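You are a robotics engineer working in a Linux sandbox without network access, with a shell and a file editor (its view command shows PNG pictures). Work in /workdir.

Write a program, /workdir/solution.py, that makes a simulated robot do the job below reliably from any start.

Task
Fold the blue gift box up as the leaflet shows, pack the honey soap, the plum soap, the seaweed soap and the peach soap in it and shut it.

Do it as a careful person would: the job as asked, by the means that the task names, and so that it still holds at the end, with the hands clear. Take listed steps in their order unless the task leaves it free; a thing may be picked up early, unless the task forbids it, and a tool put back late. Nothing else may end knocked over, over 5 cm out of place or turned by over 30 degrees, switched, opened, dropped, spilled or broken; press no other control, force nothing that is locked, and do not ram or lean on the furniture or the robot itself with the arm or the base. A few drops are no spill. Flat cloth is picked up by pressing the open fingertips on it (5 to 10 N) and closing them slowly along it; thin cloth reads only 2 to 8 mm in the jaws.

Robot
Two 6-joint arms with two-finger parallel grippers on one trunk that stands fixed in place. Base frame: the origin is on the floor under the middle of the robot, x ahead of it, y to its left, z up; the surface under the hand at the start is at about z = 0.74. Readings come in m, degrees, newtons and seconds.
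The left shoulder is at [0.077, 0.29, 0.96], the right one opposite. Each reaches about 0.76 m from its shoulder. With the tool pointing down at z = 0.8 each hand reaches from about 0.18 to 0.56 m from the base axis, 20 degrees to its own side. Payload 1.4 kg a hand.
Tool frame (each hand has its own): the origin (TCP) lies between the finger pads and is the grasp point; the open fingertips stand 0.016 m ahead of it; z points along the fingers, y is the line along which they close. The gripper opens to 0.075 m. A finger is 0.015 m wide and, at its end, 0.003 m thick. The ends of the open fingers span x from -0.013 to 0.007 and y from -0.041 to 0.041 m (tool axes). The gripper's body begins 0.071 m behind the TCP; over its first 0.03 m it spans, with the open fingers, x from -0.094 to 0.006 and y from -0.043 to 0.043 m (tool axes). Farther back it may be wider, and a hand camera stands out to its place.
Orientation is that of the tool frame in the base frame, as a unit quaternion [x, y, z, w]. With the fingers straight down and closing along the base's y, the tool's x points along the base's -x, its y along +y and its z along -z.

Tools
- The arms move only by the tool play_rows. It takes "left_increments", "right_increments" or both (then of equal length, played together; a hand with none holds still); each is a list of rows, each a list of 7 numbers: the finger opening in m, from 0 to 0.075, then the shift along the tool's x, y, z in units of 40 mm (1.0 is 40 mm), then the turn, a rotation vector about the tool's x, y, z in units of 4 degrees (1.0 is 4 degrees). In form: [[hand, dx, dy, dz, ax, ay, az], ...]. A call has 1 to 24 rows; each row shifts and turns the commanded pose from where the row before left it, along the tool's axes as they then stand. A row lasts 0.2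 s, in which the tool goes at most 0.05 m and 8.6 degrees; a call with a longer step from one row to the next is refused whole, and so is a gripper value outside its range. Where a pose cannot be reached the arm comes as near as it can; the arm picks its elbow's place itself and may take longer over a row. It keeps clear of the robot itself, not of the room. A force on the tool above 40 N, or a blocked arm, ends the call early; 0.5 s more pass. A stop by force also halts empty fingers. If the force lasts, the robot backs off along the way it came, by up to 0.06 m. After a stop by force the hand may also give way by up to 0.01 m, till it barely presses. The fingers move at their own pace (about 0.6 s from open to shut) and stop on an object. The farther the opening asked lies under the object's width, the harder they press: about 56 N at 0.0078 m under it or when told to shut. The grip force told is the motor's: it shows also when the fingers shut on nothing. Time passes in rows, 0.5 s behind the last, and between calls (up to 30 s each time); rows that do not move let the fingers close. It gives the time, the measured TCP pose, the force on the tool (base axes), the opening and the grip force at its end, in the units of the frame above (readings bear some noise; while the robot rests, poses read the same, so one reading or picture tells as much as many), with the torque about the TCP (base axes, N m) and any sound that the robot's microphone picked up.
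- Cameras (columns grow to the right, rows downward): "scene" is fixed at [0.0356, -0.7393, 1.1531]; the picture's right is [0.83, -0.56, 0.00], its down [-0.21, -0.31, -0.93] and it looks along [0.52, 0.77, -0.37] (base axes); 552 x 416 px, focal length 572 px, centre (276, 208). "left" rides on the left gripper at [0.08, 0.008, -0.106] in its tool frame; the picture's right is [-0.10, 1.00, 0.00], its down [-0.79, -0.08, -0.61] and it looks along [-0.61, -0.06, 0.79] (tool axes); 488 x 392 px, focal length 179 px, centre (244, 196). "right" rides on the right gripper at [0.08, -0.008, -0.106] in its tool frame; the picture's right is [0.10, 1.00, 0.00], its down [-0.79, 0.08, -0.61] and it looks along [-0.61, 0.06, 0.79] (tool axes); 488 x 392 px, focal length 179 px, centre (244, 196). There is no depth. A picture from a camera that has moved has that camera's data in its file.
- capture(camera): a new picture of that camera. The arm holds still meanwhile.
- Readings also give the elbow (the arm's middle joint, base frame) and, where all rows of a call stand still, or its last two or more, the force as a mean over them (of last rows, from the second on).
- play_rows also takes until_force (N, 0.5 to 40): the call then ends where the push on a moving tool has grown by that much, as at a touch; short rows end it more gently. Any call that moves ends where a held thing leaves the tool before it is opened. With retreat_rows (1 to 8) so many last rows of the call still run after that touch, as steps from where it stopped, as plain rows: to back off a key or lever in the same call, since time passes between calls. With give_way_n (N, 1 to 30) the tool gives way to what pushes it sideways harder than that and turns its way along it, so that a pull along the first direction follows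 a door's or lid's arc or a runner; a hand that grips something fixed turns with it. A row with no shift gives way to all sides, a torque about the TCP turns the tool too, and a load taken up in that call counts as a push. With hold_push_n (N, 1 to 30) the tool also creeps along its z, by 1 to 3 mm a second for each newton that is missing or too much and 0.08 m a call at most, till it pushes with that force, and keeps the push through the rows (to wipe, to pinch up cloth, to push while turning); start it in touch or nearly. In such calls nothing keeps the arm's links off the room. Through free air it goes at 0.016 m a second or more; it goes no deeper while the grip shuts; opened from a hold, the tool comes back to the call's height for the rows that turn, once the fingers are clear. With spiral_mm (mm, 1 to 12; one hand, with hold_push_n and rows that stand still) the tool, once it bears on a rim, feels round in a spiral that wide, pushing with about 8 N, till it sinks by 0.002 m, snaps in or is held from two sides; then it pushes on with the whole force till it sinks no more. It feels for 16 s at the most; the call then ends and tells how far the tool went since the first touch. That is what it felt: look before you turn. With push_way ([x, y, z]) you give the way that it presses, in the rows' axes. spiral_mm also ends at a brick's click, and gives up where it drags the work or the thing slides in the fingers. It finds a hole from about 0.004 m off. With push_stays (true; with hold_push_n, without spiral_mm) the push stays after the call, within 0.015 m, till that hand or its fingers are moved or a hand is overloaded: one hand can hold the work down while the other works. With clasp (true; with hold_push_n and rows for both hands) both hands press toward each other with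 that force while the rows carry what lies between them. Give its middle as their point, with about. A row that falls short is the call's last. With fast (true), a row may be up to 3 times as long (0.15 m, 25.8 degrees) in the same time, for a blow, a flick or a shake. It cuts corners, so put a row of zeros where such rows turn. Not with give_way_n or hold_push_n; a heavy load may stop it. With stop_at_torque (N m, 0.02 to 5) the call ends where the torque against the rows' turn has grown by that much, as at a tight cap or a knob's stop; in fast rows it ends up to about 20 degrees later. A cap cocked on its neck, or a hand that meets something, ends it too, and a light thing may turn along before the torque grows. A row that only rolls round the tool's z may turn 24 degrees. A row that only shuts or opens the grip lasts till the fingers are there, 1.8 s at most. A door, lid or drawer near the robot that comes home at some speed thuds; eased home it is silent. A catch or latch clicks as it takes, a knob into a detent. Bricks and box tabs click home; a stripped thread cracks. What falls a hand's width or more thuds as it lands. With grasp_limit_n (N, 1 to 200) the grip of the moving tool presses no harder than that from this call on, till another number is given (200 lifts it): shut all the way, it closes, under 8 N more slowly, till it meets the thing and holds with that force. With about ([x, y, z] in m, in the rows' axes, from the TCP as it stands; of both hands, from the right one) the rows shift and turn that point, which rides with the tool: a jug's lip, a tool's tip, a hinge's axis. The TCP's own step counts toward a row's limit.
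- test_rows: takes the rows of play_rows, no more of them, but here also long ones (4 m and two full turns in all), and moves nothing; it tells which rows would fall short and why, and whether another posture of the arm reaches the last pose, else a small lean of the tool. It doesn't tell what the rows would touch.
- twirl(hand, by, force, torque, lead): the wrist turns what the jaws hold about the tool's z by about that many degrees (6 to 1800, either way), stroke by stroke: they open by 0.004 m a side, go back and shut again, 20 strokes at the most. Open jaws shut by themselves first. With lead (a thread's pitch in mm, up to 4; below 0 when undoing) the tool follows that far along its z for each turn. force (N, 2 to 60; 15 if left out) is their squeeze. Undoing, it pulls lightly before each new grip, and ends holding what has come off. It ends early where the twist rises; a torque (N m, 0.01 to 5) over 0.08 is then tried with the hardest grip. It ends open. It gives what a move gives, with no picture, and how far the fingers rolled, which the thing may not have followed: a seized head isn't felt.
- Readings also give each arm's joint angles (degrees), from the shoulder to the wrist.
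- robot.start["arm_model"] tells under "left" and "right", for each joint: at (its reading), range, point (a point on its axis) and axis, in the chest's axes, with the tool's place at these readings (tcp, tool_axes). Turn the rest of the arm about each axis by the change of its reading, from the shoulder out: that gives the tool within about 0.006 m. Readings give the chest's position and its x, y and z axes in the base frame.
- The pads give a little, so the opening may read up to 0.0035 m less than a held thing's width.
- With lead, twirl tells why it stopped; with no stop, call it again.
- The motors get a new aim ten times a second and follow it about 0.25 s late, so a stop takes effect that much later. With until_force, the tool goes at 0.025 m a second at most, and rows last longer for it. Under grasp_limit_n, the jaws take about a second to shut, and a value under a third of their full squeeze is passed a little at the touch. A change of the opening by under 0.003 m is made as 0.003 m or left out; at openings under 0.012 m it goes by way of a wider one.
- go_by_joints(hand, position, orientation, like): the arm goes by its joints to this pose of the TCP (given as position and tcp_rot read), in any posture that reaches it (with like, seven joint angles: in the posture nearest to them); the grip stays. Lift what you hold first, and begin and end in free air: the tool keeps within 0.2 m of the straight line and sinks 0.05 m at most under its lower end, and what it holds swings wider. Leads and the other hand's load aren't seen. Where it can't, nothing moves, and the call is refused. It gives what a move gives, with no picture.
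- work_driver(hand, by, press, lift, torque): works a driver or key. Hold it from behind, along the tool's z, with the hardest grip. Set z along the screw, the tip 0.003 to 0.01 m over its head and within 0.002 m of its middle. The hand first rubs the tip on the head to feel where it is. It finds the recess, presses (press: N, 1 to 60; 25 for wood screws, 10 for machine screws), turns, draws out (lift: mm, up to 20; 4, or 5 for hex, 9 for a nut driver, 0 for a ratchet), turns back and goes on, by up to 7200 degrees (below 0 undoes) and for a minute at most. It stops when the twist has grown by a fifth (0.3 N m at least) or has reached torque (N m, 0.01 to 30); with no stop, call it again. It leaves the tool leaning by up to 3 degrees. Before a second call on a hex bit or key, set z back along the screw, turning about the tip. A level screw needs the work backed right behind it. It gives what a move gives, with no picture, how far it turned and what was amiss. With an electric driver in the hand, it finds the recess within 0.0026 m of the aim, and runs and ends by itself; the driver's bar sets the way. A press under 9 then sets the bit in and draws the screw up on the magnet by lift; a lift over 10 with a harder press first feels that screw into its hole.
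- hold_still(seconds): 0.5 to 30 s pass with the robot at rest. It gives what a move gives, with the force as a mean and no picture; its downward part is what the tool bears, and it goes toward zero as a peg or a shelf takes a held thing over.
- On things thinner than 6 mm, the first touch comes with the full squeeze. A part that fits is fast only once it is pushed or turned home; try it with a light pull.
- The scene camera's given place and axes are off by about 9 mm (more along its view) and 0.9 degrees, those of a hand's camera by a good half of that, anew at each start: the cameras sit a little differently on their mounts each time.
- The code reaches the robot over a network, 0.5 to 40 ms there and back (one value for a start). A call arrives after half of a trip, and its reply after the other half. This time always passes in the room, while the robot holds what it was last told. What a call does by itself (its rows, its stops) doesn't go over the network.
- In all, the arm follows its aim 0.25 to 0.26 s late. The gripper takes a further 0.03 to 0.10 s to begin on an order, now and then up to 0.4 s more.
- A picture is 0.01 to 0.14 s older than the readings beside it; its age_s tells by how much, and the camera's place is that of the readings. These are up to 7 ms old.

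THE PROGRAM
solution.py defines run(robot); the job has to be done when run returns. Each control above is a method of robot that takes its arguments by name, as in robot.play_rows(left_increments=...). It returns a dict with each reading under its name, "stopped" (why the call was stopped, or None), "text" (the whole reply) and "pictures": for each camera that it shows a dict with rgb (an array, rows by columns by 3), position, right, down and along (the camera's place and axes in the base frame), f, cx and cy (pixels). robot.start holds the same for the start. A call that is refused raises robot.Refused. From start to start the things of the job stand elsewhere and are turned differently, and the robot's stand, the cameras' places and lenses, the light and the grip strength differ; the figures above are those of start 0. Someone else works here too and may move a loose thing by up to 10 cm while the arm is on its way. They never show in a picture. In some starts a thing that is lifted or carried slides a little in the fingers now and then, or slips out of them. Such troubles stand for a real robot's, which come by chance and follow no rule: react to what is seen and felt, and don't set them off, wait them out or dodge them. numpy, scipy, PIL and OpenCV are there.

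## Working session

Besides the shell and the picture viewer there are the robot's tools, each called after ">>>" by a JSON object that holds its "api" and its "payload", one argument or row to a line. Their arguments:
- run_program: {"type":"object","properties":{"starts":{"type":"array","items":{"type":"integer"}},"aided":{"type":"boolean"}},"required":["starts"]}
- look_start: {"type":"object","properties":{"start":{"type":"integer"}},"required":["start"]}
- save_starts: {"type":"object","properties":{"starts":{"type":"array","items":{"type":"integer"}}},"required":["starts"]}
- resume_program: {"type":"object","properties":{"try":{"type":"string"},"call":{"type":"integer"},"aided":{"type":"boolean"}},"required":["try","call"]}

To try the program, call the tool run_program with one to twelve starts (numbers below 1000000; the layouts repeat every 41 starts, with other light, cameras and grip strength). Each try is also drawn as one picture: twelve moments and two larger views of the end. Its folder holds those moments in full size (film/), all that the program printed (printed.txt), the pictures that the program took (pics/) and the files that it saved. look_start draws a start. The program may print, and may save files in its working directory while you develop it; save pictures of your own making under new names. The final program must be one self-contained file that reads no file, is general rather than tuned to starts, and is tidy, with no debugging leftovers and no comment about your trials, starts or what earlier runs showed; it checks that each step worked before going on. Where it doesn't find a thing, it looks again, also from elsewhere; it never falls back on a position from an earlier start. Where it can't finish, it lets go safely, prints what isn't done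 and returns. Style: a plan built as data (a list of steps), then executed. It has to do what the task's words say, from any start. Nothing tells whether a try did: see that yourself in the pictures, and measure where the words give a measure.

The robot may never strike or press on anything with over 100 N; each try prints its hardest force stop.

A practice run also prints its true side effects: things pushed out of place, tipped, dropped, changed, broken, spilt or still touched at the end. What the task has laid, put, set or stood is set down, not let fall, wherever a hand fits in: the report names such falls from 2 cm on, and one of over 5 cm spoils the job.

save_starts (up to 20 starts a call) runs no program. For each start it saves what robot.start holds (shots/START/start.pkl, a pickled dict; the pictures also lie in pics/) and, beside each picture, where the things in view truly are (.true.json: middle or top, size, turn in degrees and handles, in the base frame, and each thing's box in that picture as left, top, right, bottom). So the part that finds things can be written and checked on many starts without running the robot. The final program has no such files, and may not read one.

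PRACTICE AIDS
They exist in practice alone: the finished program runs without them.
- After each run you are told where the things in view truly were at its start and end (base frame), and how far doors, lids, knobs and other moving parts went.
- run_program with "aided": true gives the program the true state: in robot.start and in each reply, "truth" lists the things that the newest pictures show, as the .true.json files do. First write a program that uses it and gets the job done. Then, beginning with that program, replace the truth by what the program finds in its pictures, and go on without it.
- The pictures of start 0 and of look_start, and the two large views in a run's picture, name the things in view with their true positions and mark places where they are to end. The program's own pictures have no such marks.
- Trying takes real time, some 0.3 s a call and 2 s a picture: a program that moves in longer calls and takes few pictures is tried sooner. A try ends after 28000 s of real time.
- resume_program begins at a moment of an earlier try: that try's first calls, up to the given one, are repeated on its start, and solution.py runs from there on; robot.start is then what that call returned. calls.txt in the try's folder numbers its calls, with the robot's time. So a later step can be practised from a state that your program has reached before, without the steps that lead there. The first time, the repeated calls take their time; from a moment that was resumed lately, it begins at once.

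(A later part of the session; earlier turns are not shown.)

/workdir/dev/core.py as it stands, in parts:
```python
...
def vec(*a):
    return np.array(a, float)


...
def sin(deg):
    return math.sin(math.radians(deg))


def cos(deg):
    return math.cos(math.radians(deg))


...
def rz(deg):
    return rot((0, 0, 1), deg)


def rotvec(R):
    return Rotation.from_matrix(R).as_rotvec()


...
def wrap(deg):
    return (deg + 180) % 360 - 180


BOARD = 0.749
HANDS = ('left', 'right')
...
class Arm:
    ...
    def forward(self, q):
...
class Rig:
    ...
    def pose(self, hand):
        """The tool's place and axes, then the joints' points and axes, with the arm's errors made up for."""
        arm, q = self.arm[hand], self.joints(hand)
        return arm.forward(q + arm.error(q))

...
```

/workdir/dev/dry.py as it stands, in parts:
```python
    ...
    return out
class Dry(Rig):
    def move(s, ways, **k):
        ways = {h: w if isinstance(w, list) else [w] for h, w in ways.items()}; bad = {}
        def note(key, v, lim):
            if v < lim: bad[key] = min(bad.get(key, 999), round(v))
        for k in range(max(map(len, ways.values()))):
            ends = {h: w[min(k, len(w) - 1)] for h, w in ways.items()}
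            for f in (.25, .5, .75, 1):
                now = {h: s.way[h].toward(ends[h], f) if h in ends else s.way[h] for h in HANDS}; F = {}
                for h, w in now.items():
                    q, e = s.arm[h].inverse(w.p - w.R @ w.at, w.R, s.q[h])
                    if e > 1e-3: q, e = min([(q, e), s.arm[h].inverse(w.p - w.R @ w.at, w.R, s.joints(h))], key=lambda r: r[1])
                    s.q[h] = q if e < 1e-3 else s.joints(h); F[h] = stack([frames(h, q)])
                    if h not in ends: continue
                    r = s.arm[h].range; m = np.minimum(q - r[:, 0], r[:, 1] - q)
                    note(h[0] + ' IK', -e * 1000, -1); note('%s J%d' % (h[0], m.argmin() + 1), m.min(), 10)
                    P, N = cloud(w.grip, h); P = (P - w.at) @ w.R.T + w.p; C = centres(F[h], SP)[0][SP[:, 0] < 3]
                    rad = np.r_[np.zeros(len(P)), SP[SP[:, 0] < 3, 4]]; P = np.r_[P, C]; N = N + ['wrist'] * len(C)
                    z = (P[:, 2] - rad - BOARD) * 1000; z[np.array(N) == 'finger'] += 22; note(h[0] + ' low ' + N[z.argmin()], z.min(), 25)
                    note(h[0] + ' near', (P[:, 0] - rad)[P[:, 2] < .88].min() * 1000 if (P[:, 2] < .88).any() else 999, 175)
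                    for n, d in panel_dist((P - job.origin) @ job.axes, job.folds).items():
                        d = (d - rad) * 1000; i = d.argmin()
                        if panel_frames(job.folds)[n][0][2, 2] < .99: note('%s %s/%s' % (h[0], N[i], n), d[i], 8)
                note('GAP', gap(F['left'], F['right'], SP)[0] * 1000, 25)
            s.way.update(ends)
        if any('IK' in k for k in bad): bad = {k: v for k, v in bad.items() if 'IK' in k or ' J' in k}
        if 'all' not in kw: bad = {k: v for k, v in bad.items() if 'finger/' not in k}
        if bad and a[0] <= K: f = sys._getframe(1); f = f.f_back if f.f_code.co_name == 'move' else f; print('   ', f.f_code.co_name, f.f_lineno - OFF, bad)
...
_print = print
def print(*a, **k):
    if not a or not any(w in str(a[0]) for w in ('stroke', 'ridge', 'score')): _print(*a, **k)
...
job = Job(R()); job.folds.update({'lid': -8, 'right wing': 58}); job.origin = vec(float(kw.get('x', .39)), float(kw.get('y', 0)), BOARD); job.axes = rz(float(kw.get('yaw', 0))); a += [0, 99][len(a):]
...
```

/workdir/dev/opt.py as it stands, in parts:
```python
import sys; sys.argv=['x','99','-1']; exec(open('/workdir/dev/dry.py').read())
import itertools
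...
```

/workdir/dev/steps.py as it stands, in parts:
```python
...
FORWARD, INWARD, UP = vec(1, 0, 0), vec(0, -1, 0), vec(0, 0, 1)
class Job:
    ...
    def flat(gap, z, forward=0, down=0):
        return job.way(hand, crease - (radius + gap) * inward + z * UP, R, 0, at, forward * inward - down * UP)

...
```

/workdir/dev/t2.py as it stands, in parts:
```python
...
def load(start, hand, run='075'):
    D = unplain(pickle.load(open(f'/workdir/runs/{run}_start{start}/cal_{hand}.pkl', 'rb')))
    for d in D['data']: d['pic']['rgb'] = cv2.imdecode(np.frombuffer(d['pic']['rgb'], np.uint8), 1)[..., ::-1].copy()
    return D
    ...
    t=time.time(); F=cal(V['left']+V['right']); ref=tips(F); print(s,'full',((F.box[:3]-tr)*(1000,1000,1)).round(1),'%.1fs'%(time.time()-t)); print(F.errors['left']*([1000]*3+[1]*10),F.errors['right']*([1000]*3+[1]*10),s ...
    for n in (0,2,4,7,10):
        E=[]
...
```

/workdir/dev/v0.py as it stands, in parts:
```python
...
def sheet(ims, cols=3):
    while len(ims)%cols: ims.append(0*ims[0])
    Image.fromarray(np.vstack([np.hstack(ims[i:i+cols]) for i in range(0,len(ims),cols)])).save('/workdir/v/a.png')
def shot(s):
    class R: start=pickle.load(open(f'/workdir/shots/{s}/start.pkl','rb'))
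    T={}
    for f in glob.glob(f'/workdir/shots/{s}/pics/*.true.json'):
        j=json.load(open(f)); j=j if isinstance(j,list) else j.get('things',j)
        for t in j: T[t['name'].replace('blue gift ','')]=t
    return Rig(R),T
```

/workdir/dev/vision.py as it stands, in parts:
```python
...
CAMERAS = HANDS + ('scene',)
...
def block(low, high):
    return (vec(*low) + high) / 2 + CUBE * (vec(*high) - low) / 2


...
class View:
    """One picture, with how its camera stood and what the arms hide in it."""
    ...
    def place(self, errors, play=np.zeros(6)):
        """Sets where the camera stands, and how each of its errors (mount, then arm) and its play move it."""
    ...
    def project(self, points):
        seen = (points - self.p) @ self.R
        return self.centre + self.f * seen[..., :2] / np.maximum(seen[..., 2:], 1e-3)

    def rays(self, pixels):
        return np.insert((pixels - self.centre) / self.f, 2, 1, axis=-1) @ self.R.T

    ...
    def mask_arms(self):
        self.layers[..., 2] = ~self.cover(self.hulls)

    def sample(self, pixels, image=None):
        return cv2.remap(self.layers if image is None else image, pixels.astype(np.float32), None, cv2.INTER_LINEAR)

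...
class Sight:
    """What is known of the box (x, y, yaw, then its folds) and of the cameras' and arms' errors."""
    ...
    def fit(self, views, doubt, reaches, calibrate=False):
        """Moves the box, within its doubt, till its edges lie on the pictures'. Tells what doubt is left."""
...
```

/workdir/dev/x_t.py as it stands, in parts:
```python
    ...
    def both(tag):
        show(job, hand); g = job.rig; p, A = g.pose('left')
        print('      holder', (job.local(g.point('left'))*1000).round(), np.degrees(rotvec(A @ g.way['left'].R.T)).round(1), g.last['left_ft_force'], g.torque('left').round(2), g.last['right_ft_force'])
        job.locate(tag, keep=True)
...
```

View /workdir/v/a.png

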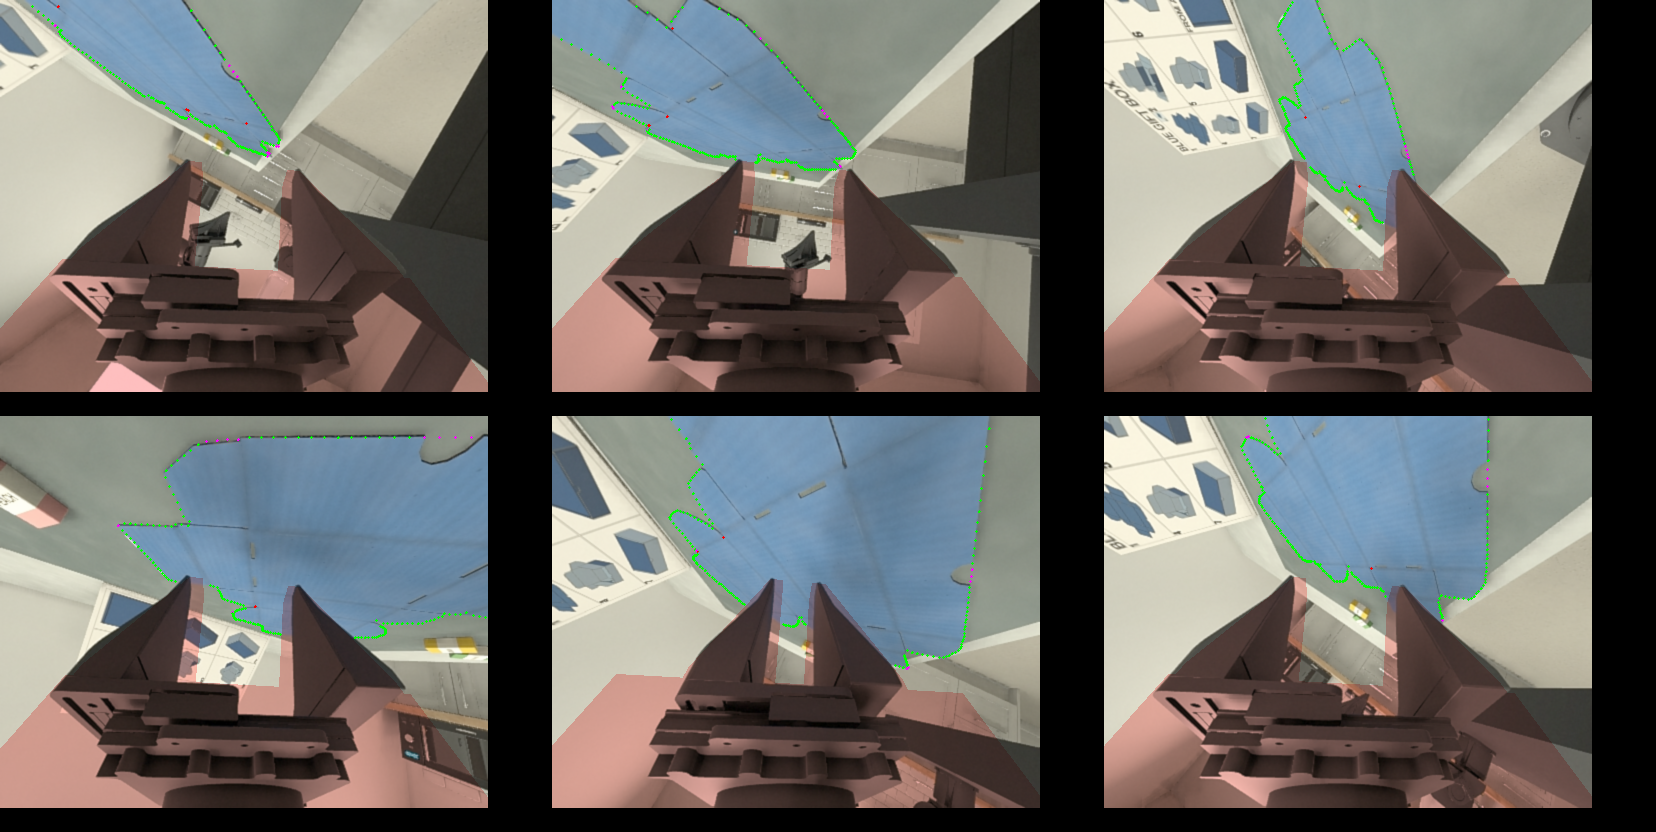

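```bash
cd /workdir; python3 - <<'E'
s=open('/workdir/dev/t2.py').read()
s=s.split("    for n in (0,2")[0].replace("rng=np","ims=[];rng=np")+'''
    o,a=F.pose()
    for h in HANDS:
        pl=[]
        for v in V[h]:
            p,R=v.p.copy(),v.R.copy(); v.place(F.errors[h]); pl.append(np.r_[(p+.14*R[:,2]-v.p-.14*v.R[:,2])*1000,np.degrees(rotvec(R@v.R.T))])
        print('  play',np.std(pl,0).round(2))
        D=load(s,h)['data']; k=max(range(26),key=lambda i:(D[i]['grip']>.07)*V[h][i].rgb[150:175,180:310].mean()); v=V[h][k]; g=D[k]['grip']/2
        p,R=v.arm.forward(v.q+v.shares@F.errors[h][6:])[:2]
        im=cv2.resize((255*(D[k]['pic']['rgb'][140:215,170:320]/255)**.6).astype('u1'),None,fx=5,fy=5,interpolation=cv2.INTER_CUBIC)
        for sd in(-1,1):
            for x,y,z in((.007,0,.016),(.007,.003,.016),(-.003,0,.016),(.007,0,0),(.007,0,-.02)):
                u=(v.project(p+R@vec(x,sd*(g+y),z))-(170,140)+.5)*5; cv2.circle(im,tuple(u.round().astype(int).tolist()),2,(255,0,0),-1)
        ims.append(im)
sheet(ims,2)
'''
open('/workdir/dev/t3.py','w').write(s)
E
python3 dev/t3.py | grep play
```

```text
  play [0.68 0.83 0.5  0.15 0.14 0.16]
  play [0.64 0.65 0.83 0.15 0.14 0.18]
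  play [0.91 0.61 0.87 0.17 0.16 0.12]
  play [0.86 0.8  1.05 0.17 0.2  0.18]
  play [0.69 0.76 0.65 0.16 0.09 0.19]
  play [0.46 0.92 0.62 0.12 0.11 0.16]
  play [0.58 0.8  0.54 0.12 0.14 0.17]
  play [0.47 0.72 0.48 0.14 0.13 0.12]
```

View /workdir/v/a.png

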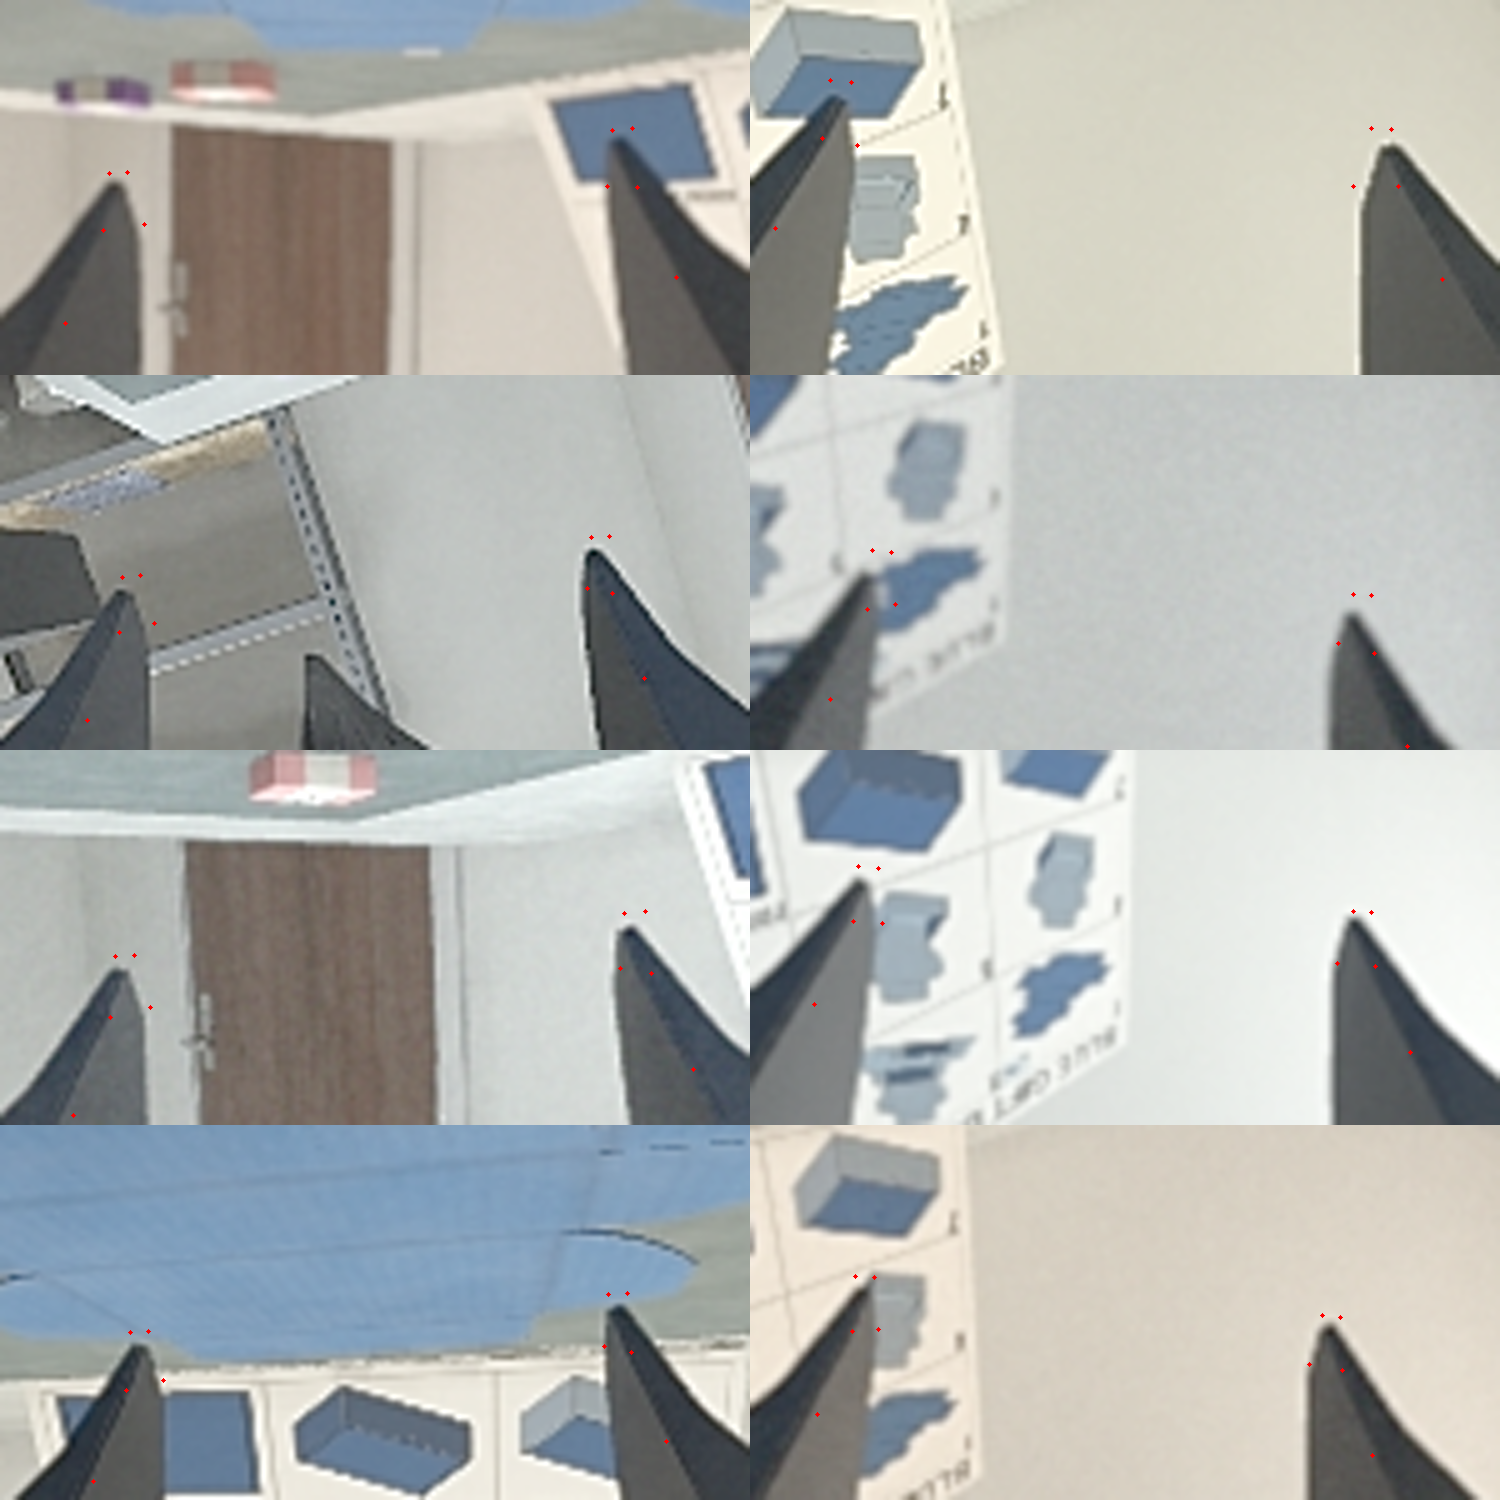

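```bash
cd /workdir
cat > dev/t4.py <<'E'
exec(open('/workdir/dev/v0.py').read())
pts={n:[] for n in('honey','plum','seaweed','peach','board','box')}; ims=[]
for s in range(30):
    rig,T=shot(s); S=Sight()
    V=[View(rig,c,rig.last['pictures'][c]) for c in CAMERAS]
    for v in V: v.place(S.errors[v.camera]); v.mask_arms()
    b=T['box']; S.box[:3]=vec(*b['centre'][:2],b['yaw']+90)
    S.fit(V,np.r_[1e-4,1e-4,.01,[.01]*16],(24,24,16,16,10,6,4,3,3),True)
    for v in V:
        for n in pts:
            if n in('board','box'):
                o,a=S.pose(); P=o+np.array([(0,0,0),(.16,0,0)] if n=='box' else [(.11,.17,0),(.11,-.17,0)])@a.T
            else:
                if n+' soap' not in T: continue
                t=T[n+' soap']; P=vec(*t['centre'][:2],.767)+np.array([(.019,0,0),(-.019,0,0)])@rz(t['yaw']).T
                if v.camera!='scene' and len(ims)<24 and s%2:
                    u=v.project(P).mean(0).round().astype(int)
                    if 30<u[0]<450 and 30<u[1]<160: ims.append(cv2.resize(rig.last['pictures'][v.camera]['rgb'][u[1]-30:u[1]+30,u[0]-30:u[0]+30],None,fx=3,fy=3))
            u=v.project(P)[None]
            for c,l in zip(v.sample(u,v.rgb)[0],v.sample(u)[0]):
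                if l[2]>.99: pts[n].append(c)
for n,c in pts.items():
    hsv=cv2.cvtColor(np.array(c,'f4')[None],cv2.COLOR_RGB2HSV)[0]; 
    if n=='peach': hsv[:,0]=wrap(hsv[:,0])
    print(n,len(c),np.median(c,0).round(),'h',np.percentile(hsv[:,0],[3,10,50,90,97]).round(),'s',np.percentile(hsv[:,1],[3,10,50,90,97]).round(2),'v',np.percentile(hsv[:,2],[3,50,97]).round())
sheet(ims,8)
E
python3 dev/t4.py
```

```text
honey 142 [229. 195.  74.] h [42. 43. 47. 52. 56.] s [0.34 0.47 0.68 0.74 0.76] v [185. 229. 254.]
plum 132 [151. 114. 175.] h [263. 265. 277. 287. 298.] s [0.16 0.27 0.35 0.39 0.41] v [135. 176. 228.]
seaweed 137 [124. 171. 105.] h [ 90.  94. 101. 110. 115.] s [0.23 0.3  0.39 0.45 0.46] v [133. 171. 220.]
peach 137 [230. 164. 161.] h [-2.  1.  7. 12. 15.] s [0.16 0.2  0.31 0.37 0.39] v [178. 230. 255.]
board 156 [ 99. 109. 104.] h [ 70.  88. 144. 180. 186.] s [0.05 0.07 0.09 0.15 0.18] v [ 78. 110. 141.]
box 129 [ 67. 101. 142.] h [211. 211. 213. 215. 215.] s [0.47 0.49 0.52 0.56 0.59] v [111. 142. 183.]
```

View /workdir/v/a.png

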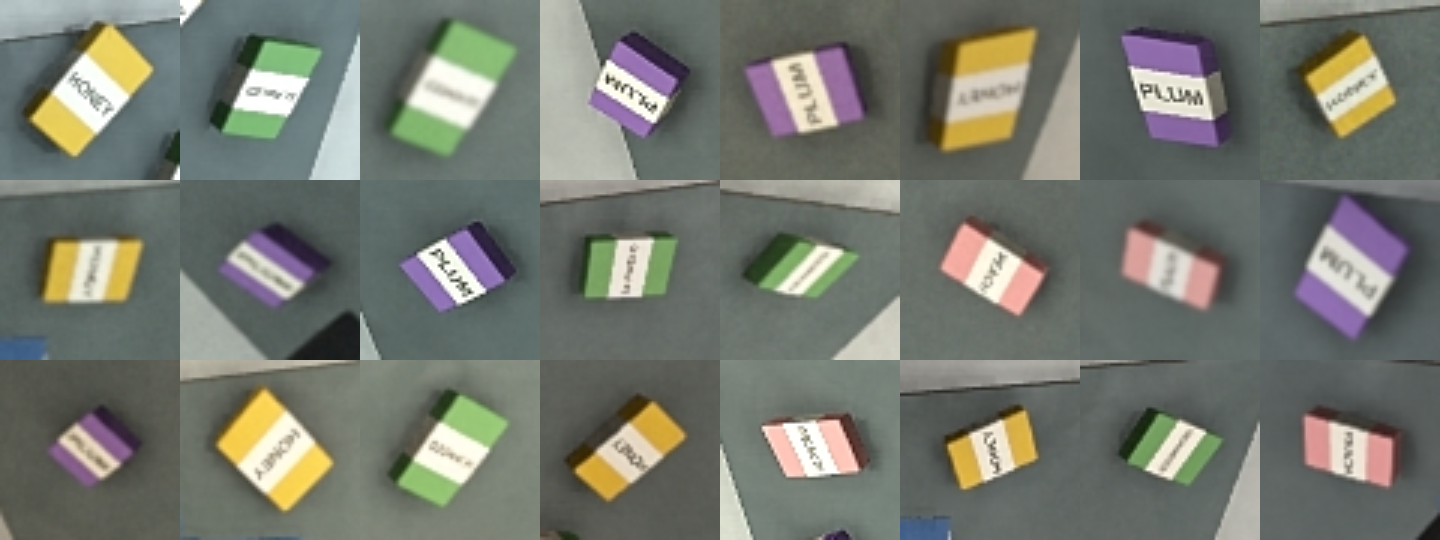

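```bash
cd /workdir; cat >> dev/vision.py <<'E'


# The soaps: hue, its spread and the least saturation of the wrapping at either side of the white band.
SOAPS = {'honey': (48, 14, 0.42), 'plum': (278, 30, 0.2), 'seaweed': (102, 24, 0.26), 'peach': (5, 15, 0.2)}
SOAP_PARTS = [block((a, -0.018, -0.009), (b, 0.018, 0.009)) for a, b in ((-0.027, -0.01), (-0.01, 0.01), (0.01, 0.027))]


class SoapFinder:
    """Lays a soap's shape over the pixels of its colour."""

    def __init__(self, views, name):
        hue, spread, least = SOAPS[name]
        self.views, self.evidence = views, []
        for view in views:
            h, s, v = np.moveaxis(cv2.cvtColor(view.rgb, cv2.COLOR_RGB2HSV), 2, 0)
            self.evidence.append(np.where((abs(wrap(h - hue)) < spread) & (s > least) & (v > 25), 1, -1) * view.layers[..., 2])

    def match(self, centre, axes):
        """The pixels that agree with a soap there less those that do not, and the count of both."""
        total = np.zeros(2)
        for view, evidence in zip(self.views, self.evidence):
            if (centre - view.p) @ view.R[:, 2] < 0.05:
                continue
            shape, eye = np.zeros(evidence.shape, np.uint8), (view.p - centre) @ axes[:, 0]
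            for k in np.argsort([-abs(eye - x) for x in (-0.02, 0, 0.02)]):
                corners = (view.project(centre + SOAP_PARTS[k] @ axes.T) * 8).round().astype(np.int32)
                cv2.fillConvexPoly(shape, cv2.convexHull(corners), int(k != 1), shift=3)
            covered = evidence[shape.view(bool)]
            total += covered.sum(), abs(covered).sum()
        return total

    def refine(self, pose, x, steps):
        """Climbs from x to where pose(x) matches best. Tells the match, its quality and that x."""
        best = self.match(*pose(x))
        for scale in (1, 0.5, 0.25, 0.12):
            for _ in range(8):
                trials = [x + scale * step for step in np.r_[np.diag(steps), -np.diag(steps)]]
                matches = np.array([self.match(*pose(trial)) for trial in trials])
                if matches[:, 0].max() <= best[0]:
                    break
                x, best = trials[matches[:, 0].argmax()], matches[matches[:, 0].argmax()]
        return best[0], best[0] / (best[1] + 20), x

    def lying(self, floor=BOARD):
        """Where the soap lies on that level (x, y, yaw), or None."""
        def pose(x):
            return vec(*x[:2], floor + 0.009), rz(x[2])

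        found = []
        for view, evidence in zip(self.views, self.evidence):
            _, _, sizes, middles = cv2.connectedComponentsWithStats((evidence > 0).astype(np.uint8))
            for k in np.argsort(-sizes[1:, cv2.CC_STAT_AREA])[:6] + 1:
                ray = view.rays(middles[k])
                spot = view.p + ray * (floor + 0.012 - view.p[2]) / min(ray[2], -1e-3)
                if sizes[k, cv2.CC_STAT_AREA] > 15 and 0.15 < spot[0] < 0.78 and abs(spot[1]) < 0.65:
                    guesses = [vec(spot[0] + 0.018 * cos(a), spot[1] + 0.018 * sin(a), a) for a in range(0, 360, 30)]
                    found += [(self.match(*pose(x))[0], x) for x in guesses]
        fits = [self.refine(pose, x, (0.004, 0.004, 10)) for _, x in sorted(found, key=lambda f: -f[0])[:3]]
        _, quality, x = max(fits, key=lambda f: f[0], default=(0, 0, None))
        return x if quality > 0.25 else None
E
cat > dev/t5.py <<'E'
exec(open('/workdir/dev/v0.py').read())
for s in range(30):
    rig,T=shot(s); S=Sight()
    V=[View(rig,c,rig.last['pictures'][c]) for c in CAMERAS]
    for v in V: v.place(S.errors[v.camera]); v.mask_arms()
    b=T['box']; S.box[:3]=vec(*b['centre'][:2],b['yaw']+90)
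    S.fit(V,np.r_[1e-4,1e-4,.01,[.01]*16],(24,24,16,16,10,6,4,3,3),True); out=[]; t0=time.time()
    for n in SOAPS:
        F=SoapFinder(V,n); x=F.lying(); t=T[n+' soap']
        if x is None: out.append(n+' NONE'); continue
        m=F.match(vec(*x[:2],BOARD+.009),rz(x[2]))
        out.append('%s %s %4.0f q%.2f'%(n[:2],((x[:2]-t['centre'][:2])*1000).round(),wrap(2*(x[2]-t['yaw']))/2,m[0]/m[1]))
    print(s,*out,'%.1f'%(time.time()-t0),sep=' | ')
E
python3 dev/t5.py
```

```text
0 | ho [-1.  2.]   -2 q0.67 | pl [ 5. -0.]   -2 q0.43 | se [-2.  1.]    1 q0.36 | pe [4. 1.]    0 q0.69 | 0.4
1 | ho [2. 2.]    1 q0.42 | pl [1. 0.]   -3 q0.52 | seaweed NONE | peach NONE | 0.4
2 | ho [ 0. -1.]   -3 q0.70 | pl [ 5. -7.]   -6 q0.40 | se [ 1. -2.]    4 q0.56 | pe [ 2. -1.]   -1 q0.45 | 0.4
3 | ho [1. 1.]    2 q0.37 | pl [-2. -1.]   -5 q0.31 | se [1. 2.]    1 q0.44 | pe [-2.  2.]    4 q0.33 | 0.4
4 | ho [3. 3.]   -2 q0.64 | pl [-3.  1.]   -7 q0.48 | se [2. 3.]    0 q0.61 | pe [-2. -3.]    4 q0.59 | 0.3
5 | ho [-0. -4.]   -6 q0.50 | pl [ 1. -0.]   -1 q0.48 | se [3. 2.]   -7 q0.46 | pe [-1. -0.]    2 q0.54 | 0.4
6 | ho [ 1. -0.]   -0 q0.35 | pl [ 3. -1.]   -2 q0.52 | seaweed NONE | pe [3. 1.]    4 q0.39 | 0.4
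7 | ho [ 1. -0.]   -1 q0.52 | pl [ 2. -0.]    0 q0.55 | se [1. 1.]   10 q0.40 | pe [1. 1.]    1 q0.70 | 0.4
8 | ho [ 0. -2.]   -5 q0.54 | pl [1. 1.]    4 q0.44 | se [0. 1.]   -2 q0.53 | pe [-2. -0.]  -10 q0.41 | 0.4
9 | ho [0. 1.]   -4 q0.50 | pl [1. 0.]    0 q0.47 | se [-1. -4.]    4 q0.29 | pe [1. 0.]    2 q0.58 | 0.3
10 | ho [1. 2.]    8 q0.28 | pl [ 1. -1.]   -3 q0.39 | se [1. 0.]    2 q0.46 | pe [ 1. -2.]    0 q0.71 | 0.3
11 | ho [-1. -1.]   -0 q0.70 | plum NONE | se [ 1. -2.]   -4 q0.54 | pe [1. 1.]   -2 q0.38 | 0.4
12 | ho [1. 1.]   -1 q0.57 | pl [ 1. -2.]    0 q0.47 | se [ 0. -2.]    1 q0.43 | pe [ 1. -1.]    1 q0.65 | 0.4
13 | ho [1. 1.]   -1 q0.55 | pl [ 1. -2.]   -2 q0.42 | se [-0. -1.]    2 q0.50 | pe [ 1. -5.]   -6 q0.43 | 0.4
14 | ho [ 5. -0.]    0 q0.63 | plum NONE | se [ 2. -1.]   -1 q0.59 | pe [-2.  3.]    1 q0.72 | 0.3
15 | ho [2. 1.]   -1 q0.43 | pl [0. 2.]    3 q0.47 | se [1. 1.]    1 q0.39 | peach NONE | 0.4
16 | ho [2. 2.]   -3 q0.38 | pl [ 1. -1.]   -2 q0.46 | se [-0.  0.]    2 q0.39 | pe [0. 2.]   -1 q0.66 | 0.4
17 | honey NONE | pl [0. 1.]   -4 q0.47 | se [ 1. -3.]    0 q0.44 | pe [-1.  0.]    1 q0.77 | 0.3
18 | ho [ 2. -2.]   -3 q0.43 | pl [ 1. -2.]    4 q0.53 | se [-1. -1.]   -1 q0.42 | pe [1. 2.]   13 q0.26 | 0.4
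19 | ho [ 0. -0.]    0 q0.52 | plum NONE | se [-0. -1.]   -5 q0.42 | pe [ 3. -2.]    1 q0.39 | 0.3
20 | ho [-0. -2.]   -2 q0.51 | pl [ 1. -1.]   -7 q0.57 | se [ 0. -1.]    6 q0.46 | peach NONE | 0.3
21 | ho [ 0. -0.]   -0 q0.46 | pl [ 1. -1.]    1 q0.63 | se [ 1. -1.]   -0 q0.39 | pe [-1. -2.]   -6 q0.49 | 0.4
22 | ho [ 0. -0.]    0 q0.71 | pl [3. 1.]    1 q0.43 | se [-1.  1.]    2 q0.60 | pe [2. 1.]    5 q0.57 | 0.4
23 | ho [ 0. -2.]   -2 q0.30 | pl [ 1. -1.]    4 q0.36 | se [2. 5.]    7 q0.46 | pe [-1.  6.]   10 q0.28 | 0.3
24 | ho [-1.  0.]    7 q0.38 | pl [4. 2.]    3 q0.48 | se [0. 1.]    5 q0.32 | pe [4. 1.]    1 q0.56 | 0.4
25 | ho [1. 0.]   -2 q0.62 | pl [-1.  1.]    2 q0.40 | se [ 0. -1.]    0 q0.61 | pe [ 1. -3.]   -3 q0.60 | 0.3
26 | ho [ 0. -3.]   -0 q0.66 | pl [ 1. -0.]    3 q0.27 | se [ 2. -4.]    3 q0.56 | pe [-0. -4.]   -1 q0.61 | 0.3
27 | ho [ 1. -1.]    1 q0.72 | pl [-1. -0.]   -2 q0.30 | se [ 1. -1.]   -3 q0.63 | pe [ 1. -1.]    2 q0.63 | 0.4
28 | ho [1. 2.]   -6 q0.45 | pl [ 2. -0.]   -2 q0.41 | se [-0.  0.]    0 q0.49 | pe [ 1. -3.]   -4 q0.63 | 0.4
29 | ho [0. 1.]   -2 q0.47 | pl [-0.  3.]    5 q0.53 | se [1. 2.]   -1 q0.36 | pe [ 1. -1.]   -0 q0.65 | 0.4
```

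```bash
cd /workdir; python3 - <<'E'
s=open('dev/dry.py').read()
s=s.replace("                    z = (P[:, 2] - rad - BOARD) * 1000;","                    if K < 30: LOW.append((((np.r_[P, [w.p]] - job.origin) @ job.axes) - np.outer(np.r_[rad, 0], UP)))\n                    z = (P[:, 2] - rad - BOARD) * 1000;")
s=s.replace("class Dry(Rig)","LOW = []\nclass Dry(Rig)")
s+='''
if 'low' in kw:
    L = np.concatenate(LOW); L = L[L[:, 2] < .033]
    for x in np.arange(-.16, .26, .02):
        m = L[abs(L[:, 0] - x) < .012]
        if len(m): _print('%.2f' % x, m[:, 1].min().round(3), m[:, 1].max().round(3))
'''
open('dev/dry.py','w').write(s)
E
python3 dev/dry.py 0 29 low=1 | tail -22; for a in "x=.385 y=0" "x=.355 y=0" "x=.385 y=.06" "x=.385 y=-.05"; do echo "== $a"; python3 dev/dry.py 0 42 $a | grep -E "IK| J[0-9]|GAP|near" | sed -E "s/'[lr] (low|palm|cam|wrist|rod)[^,}]*,? ?//g" | awk '{$1=$1};1' | tr '\n' ';' | cut -c1-1800; echo; done
```

```text
    release 238 {'r low cam': 21}
    back_off 44 {'r low cam': 21}
28 park
29 park
-0.14 -0.116 0.116
-0.12 -0.244 0.244
-0.10 -0.238 0.238
-0.08 -0.214 0.214
-0.06 -0.124 0.124
-0.04 -0.124 0.124
-0.02 -0.336 0.336
-0.00 -0.334 0.334
0.02 -0.332 0.332
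0.04 -0.263 0.263
0.06 -0.124 0.124
0.08 -0.124 0.141
0.12 -0.247 0.059
0.14 -0.253 0.051
0.16 -0.246 0.074
0.18 -0.2 0.074
0.20 -0.186 0.051
0.22 -0.168 -0.119
== x=.385 y=0
fold_tuck 416 {'l J4': 0};fold_tuck 417 {'l J4': 7};

== x=.355 y=0
pinch_front 165 {'r near': 165};pinch_front 168 {'r near': 159};fold_front 204 {'r near': 157};fold_front 206 {'r near': 161};fold_ear 263 {'r J3': 6, 'r near': 157};fold_ear 269 {'r J3': 7, 'r near': 161};fold_ear 263 {'l J3': 6, 'l near': 157};fold_ear 269 {'l J3': 7, 'l near': 161};back_off 44 {'l near': 174};fold_tuck 416 {'l J4': 0, 'l IK': -27};fold_tuck 417 {'l J4': 2};

== x=.385 y=.06
stroke_edge 75 {'r IK': -1};stroke_edge 79 {'r IK': -6};stroke_edge 86 {'r IK': -5};fold_ear 263 {'l J3': 6};fold_ear 269 {'l J3': 7};fold_tuck 416 {'l J4': 0, 'l IK': -6};fold_tuck 417 {'l J4': 7};

== x=.385 y=-.05
fold_ear 263 {'r J3': 6};fold_ear 269 {'r J3': 7};hold_tuck 408 {'r J4': 7};fold_tuck 416 {'l J4': 3};fold_tuck 417 {'l J4': 9};
```

```bash
cd /workdir
cat runs/*/log.txt | grep NOTE | sed -E 's/^ *NOTE [0-9]+ //; s/[0-9.]+/N/g' | sort | uniq -c | sort -rn | head -30; grep -h -B3 -A4 "left the tool" runs/*/log.txt | cut -c1-220 | tail -30
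```

```text
     11    NOTE right hand out of reach, approached as far as the arm can: row N (row N: the arm would meet the robot's body; short by N m and N degrees)
      8 the left forearm leant on something, up to N N
      7 stops so far: N, the hardest at N N
      6 stopped in row N (right hand): the force on the tool passed its limit at N N (the readings are from after the stop); the commanded pose is now the me
      6    NOTE right hand out of reach, approached as far as the arm can: row N (row N: joint N at its end (N is at the shoulder); short by N m and N degrees)
      5 stopped in row N (right hand): the held thing left the tool; the commanded pose is now the measured one
      5 heard: click, click
      4 right hand out of reach, approached as far as the arm can: row N (row N: the arm would meet the robot's body; short by N m and N degrees)
      4    NOTE right hand out of reach, approached as far as the arm can: row N (row N: the arm would meet the other arm; short by N m and N degrees)
      3 the right forearm leant on something, up to N N
      2 stops so far: N
      2 stopped in row N (right hand): the arm was blocked; the commanded pose is now the measured one
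      2 left hand out of reach, approached as far as the arm can: row N (row N: the arm would meet the robot's body; short by N m and N degrees)
      2    NOTE left hand out of reach, approached as far as the arm can: row N (row N: the arm would meet the other arm; short by N m and N degrees)
      1 stopped in row N (left hand): the force on the tool passed its limit at N N (the readings are from after the stop); the commanded pose is now the me
      1 heard: thud
 t396  r [-12. -98.  22.] err [ 9. 40. 26.] F [ 4.3 -3.7 -9.9] g13.7
  #251 168 bw=40 fw=90 lbe=86 lfe=91 liw=24 llw=2 l=36 rbe=136 rfe=159 riw=27 rlw=4 row=126 rwt=75 [0.367, 0.004, 0.757] -86.0 4
   NOTE 252 stopped in row 5 (right hand): the held thing left the tool; the commanded pose is now the measured one
FAILED Trouble('a move ended early: stopped in row 5 (right hand): the held thing left the tool; the commanded pose is now the measured one')
[('roll_side', 'job.move(hand, [job.way(hand, (-0.012, WIDTH - 0.003, 0.022), lean(0, '), ('move', 'self.rig.move({hand: ways}, **options)')]
  #255 end bw=46 fw=90 lbe=86 lfe=91 liw=24 llw=3 l=25 rbe=140 rfe=150 riw=21 rlw=4 row=127 rwt=38 [0.375, 0.001, 0.75] -86.0 
--
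  #487 free bw=91 fw=90 lbe=90 lfe=90 liw=90 llw=89 low=90 lwt=89 l=51 rbe=90 rfe=90 riw=88 rlw=89 row=90 rwt=92 tf=81 [0.404, -0.009, 0.75] -90.0 
 t651  r [-20.  45.  62.] err [26.  4. 31.] F [-1.   2.  -9.6] g63.3
  #491 home bw=91 fw=90 lbe=90 lfe=90 liw=90 llw=89 low=90 lwt=89 l=40 rbe=90 rfe=90 riw=88 rlw=89 row=90 rwt=92 tf=97 [0.4, -0.006, 0.75] -92.0 
   NOTE 492 stopped in row 5 (right hand): the held thing left the tool; the commanded pose is now the measured one
FAILED Trouble('a move ended early: stopped in row 5 (right hand): the held thing left the tool; the commanded pose is now the measured one')
[('shut_lid', "go('off', {hand: [on_top(90, 0.062), on_top(90, 0.062, lift=0.08)], ot"), ('go', 'job.rig.move(ways, **k)')]
  #495 end bw=91 fw=90 lbe=90 lfe=90 liw=90 llw=89 low=90 lwt=89 l=30 rbe=90 rfe=90 riw=88 rlw=89 row=90 rwt=92 tf=86 [0.384, -0.008, 0.75] -91.0 
--
  #481 free bw=91 fw=90 lbe=90 lfe=90 liw=90 llw=88 low=90 lwt=89 l=50 rbe=90 rfe=90 riw=88 rlw=89 row=90 rwt=92 tf=83 [0.385, -0.011, 0.75] -96.0 
 t636  r [-22. -15.  62.] err [26.  2. 30.] F [ -0.4   2.6 -10.4] g61.1
  #485 home bw=91 fw=90 lbe=90 lfe=90 liw=90 llw=88 low=90 lwt=89 l=39 rbe=90 rfe=90 riw=88 rlw=89 row=90 rwt=92 tf=94 [0.385, -0.011, 0.75] -96.0 
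   NOTE 486 stopped in row 7 (right hand): the held thing left the tool; the commanded pose is now the measured one
FAILED Trouble('a move ended early: stopped in row 7 (right hand): the held thing left the tool; the commanded pose is now the measured one')
[('shut_lid', "go('off', [on_top(90, 0.06), on_top(90, 0.06, lift=0.08)], Job.move, s"), ('go', "f(job, hand, ways, **k); show(job, hand); job.locate(tag, ('scene', 'l")]
  #489 end bw=91 fw=90 lbe=90 lfe=90 liw=90 llw=88 low=90 lwt=89 l=27 rbe=90 rfe=90 riw=88 rlw=89 row=90 rwt=92 tf=83 [0.358, -0.013, 0.75] -98.0 
--
  #479 free bw=91 fw=90 lbe=90 lfe=90 liw=90 llw=88 low=90 lwt=89 l=53 rbe=90 rfe=90 riw=88 rlw=89 row=90 rwt=92 tf=87 [0.4, -0.011, 0.75] -95.0 
 t637  r [-22. -15.  62.] err [36.  3. 41.] F [ -0.4   3.6 -12.4] g61.8
  #483 home bw=88 fw=90 lbe=90 lfe=90 liw=90 llw=88 low=90 lwt=89 l=58 rbe=90 rfe=90 riw=88 rlw=89 row=90 rwt=92 tf=85 [0.403, -0.009, 0.758] -96.0 9
   NOTE 484 stopped in row 7 (right hand): the held thing left the tool; the commanded pose is now the measured one
FAILED Trouble('a move ended early: stopped in row 7 (right hand): the held thing left the tool; the commanded pose is now the measured one')
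[('shut_lid', "go('off', [on_top(90, 0.06), on_top(90, 0.06, lift=0.08)], Job.move, s"), ('go', "f(job, hand, ways, **k); show(job, hand); job.locate(tag, ('scene', 'l")]
  #487 end bw=91 fw=90 lbe=90 lfe=90 liw=90 llw=88 low=90 lwt=89 l=34 rbe=90 rfe=90 riw=88 rlw=89 row=90 rwt=92 tf=91 [0.376, -0.012, 0.75] -96.0 
```

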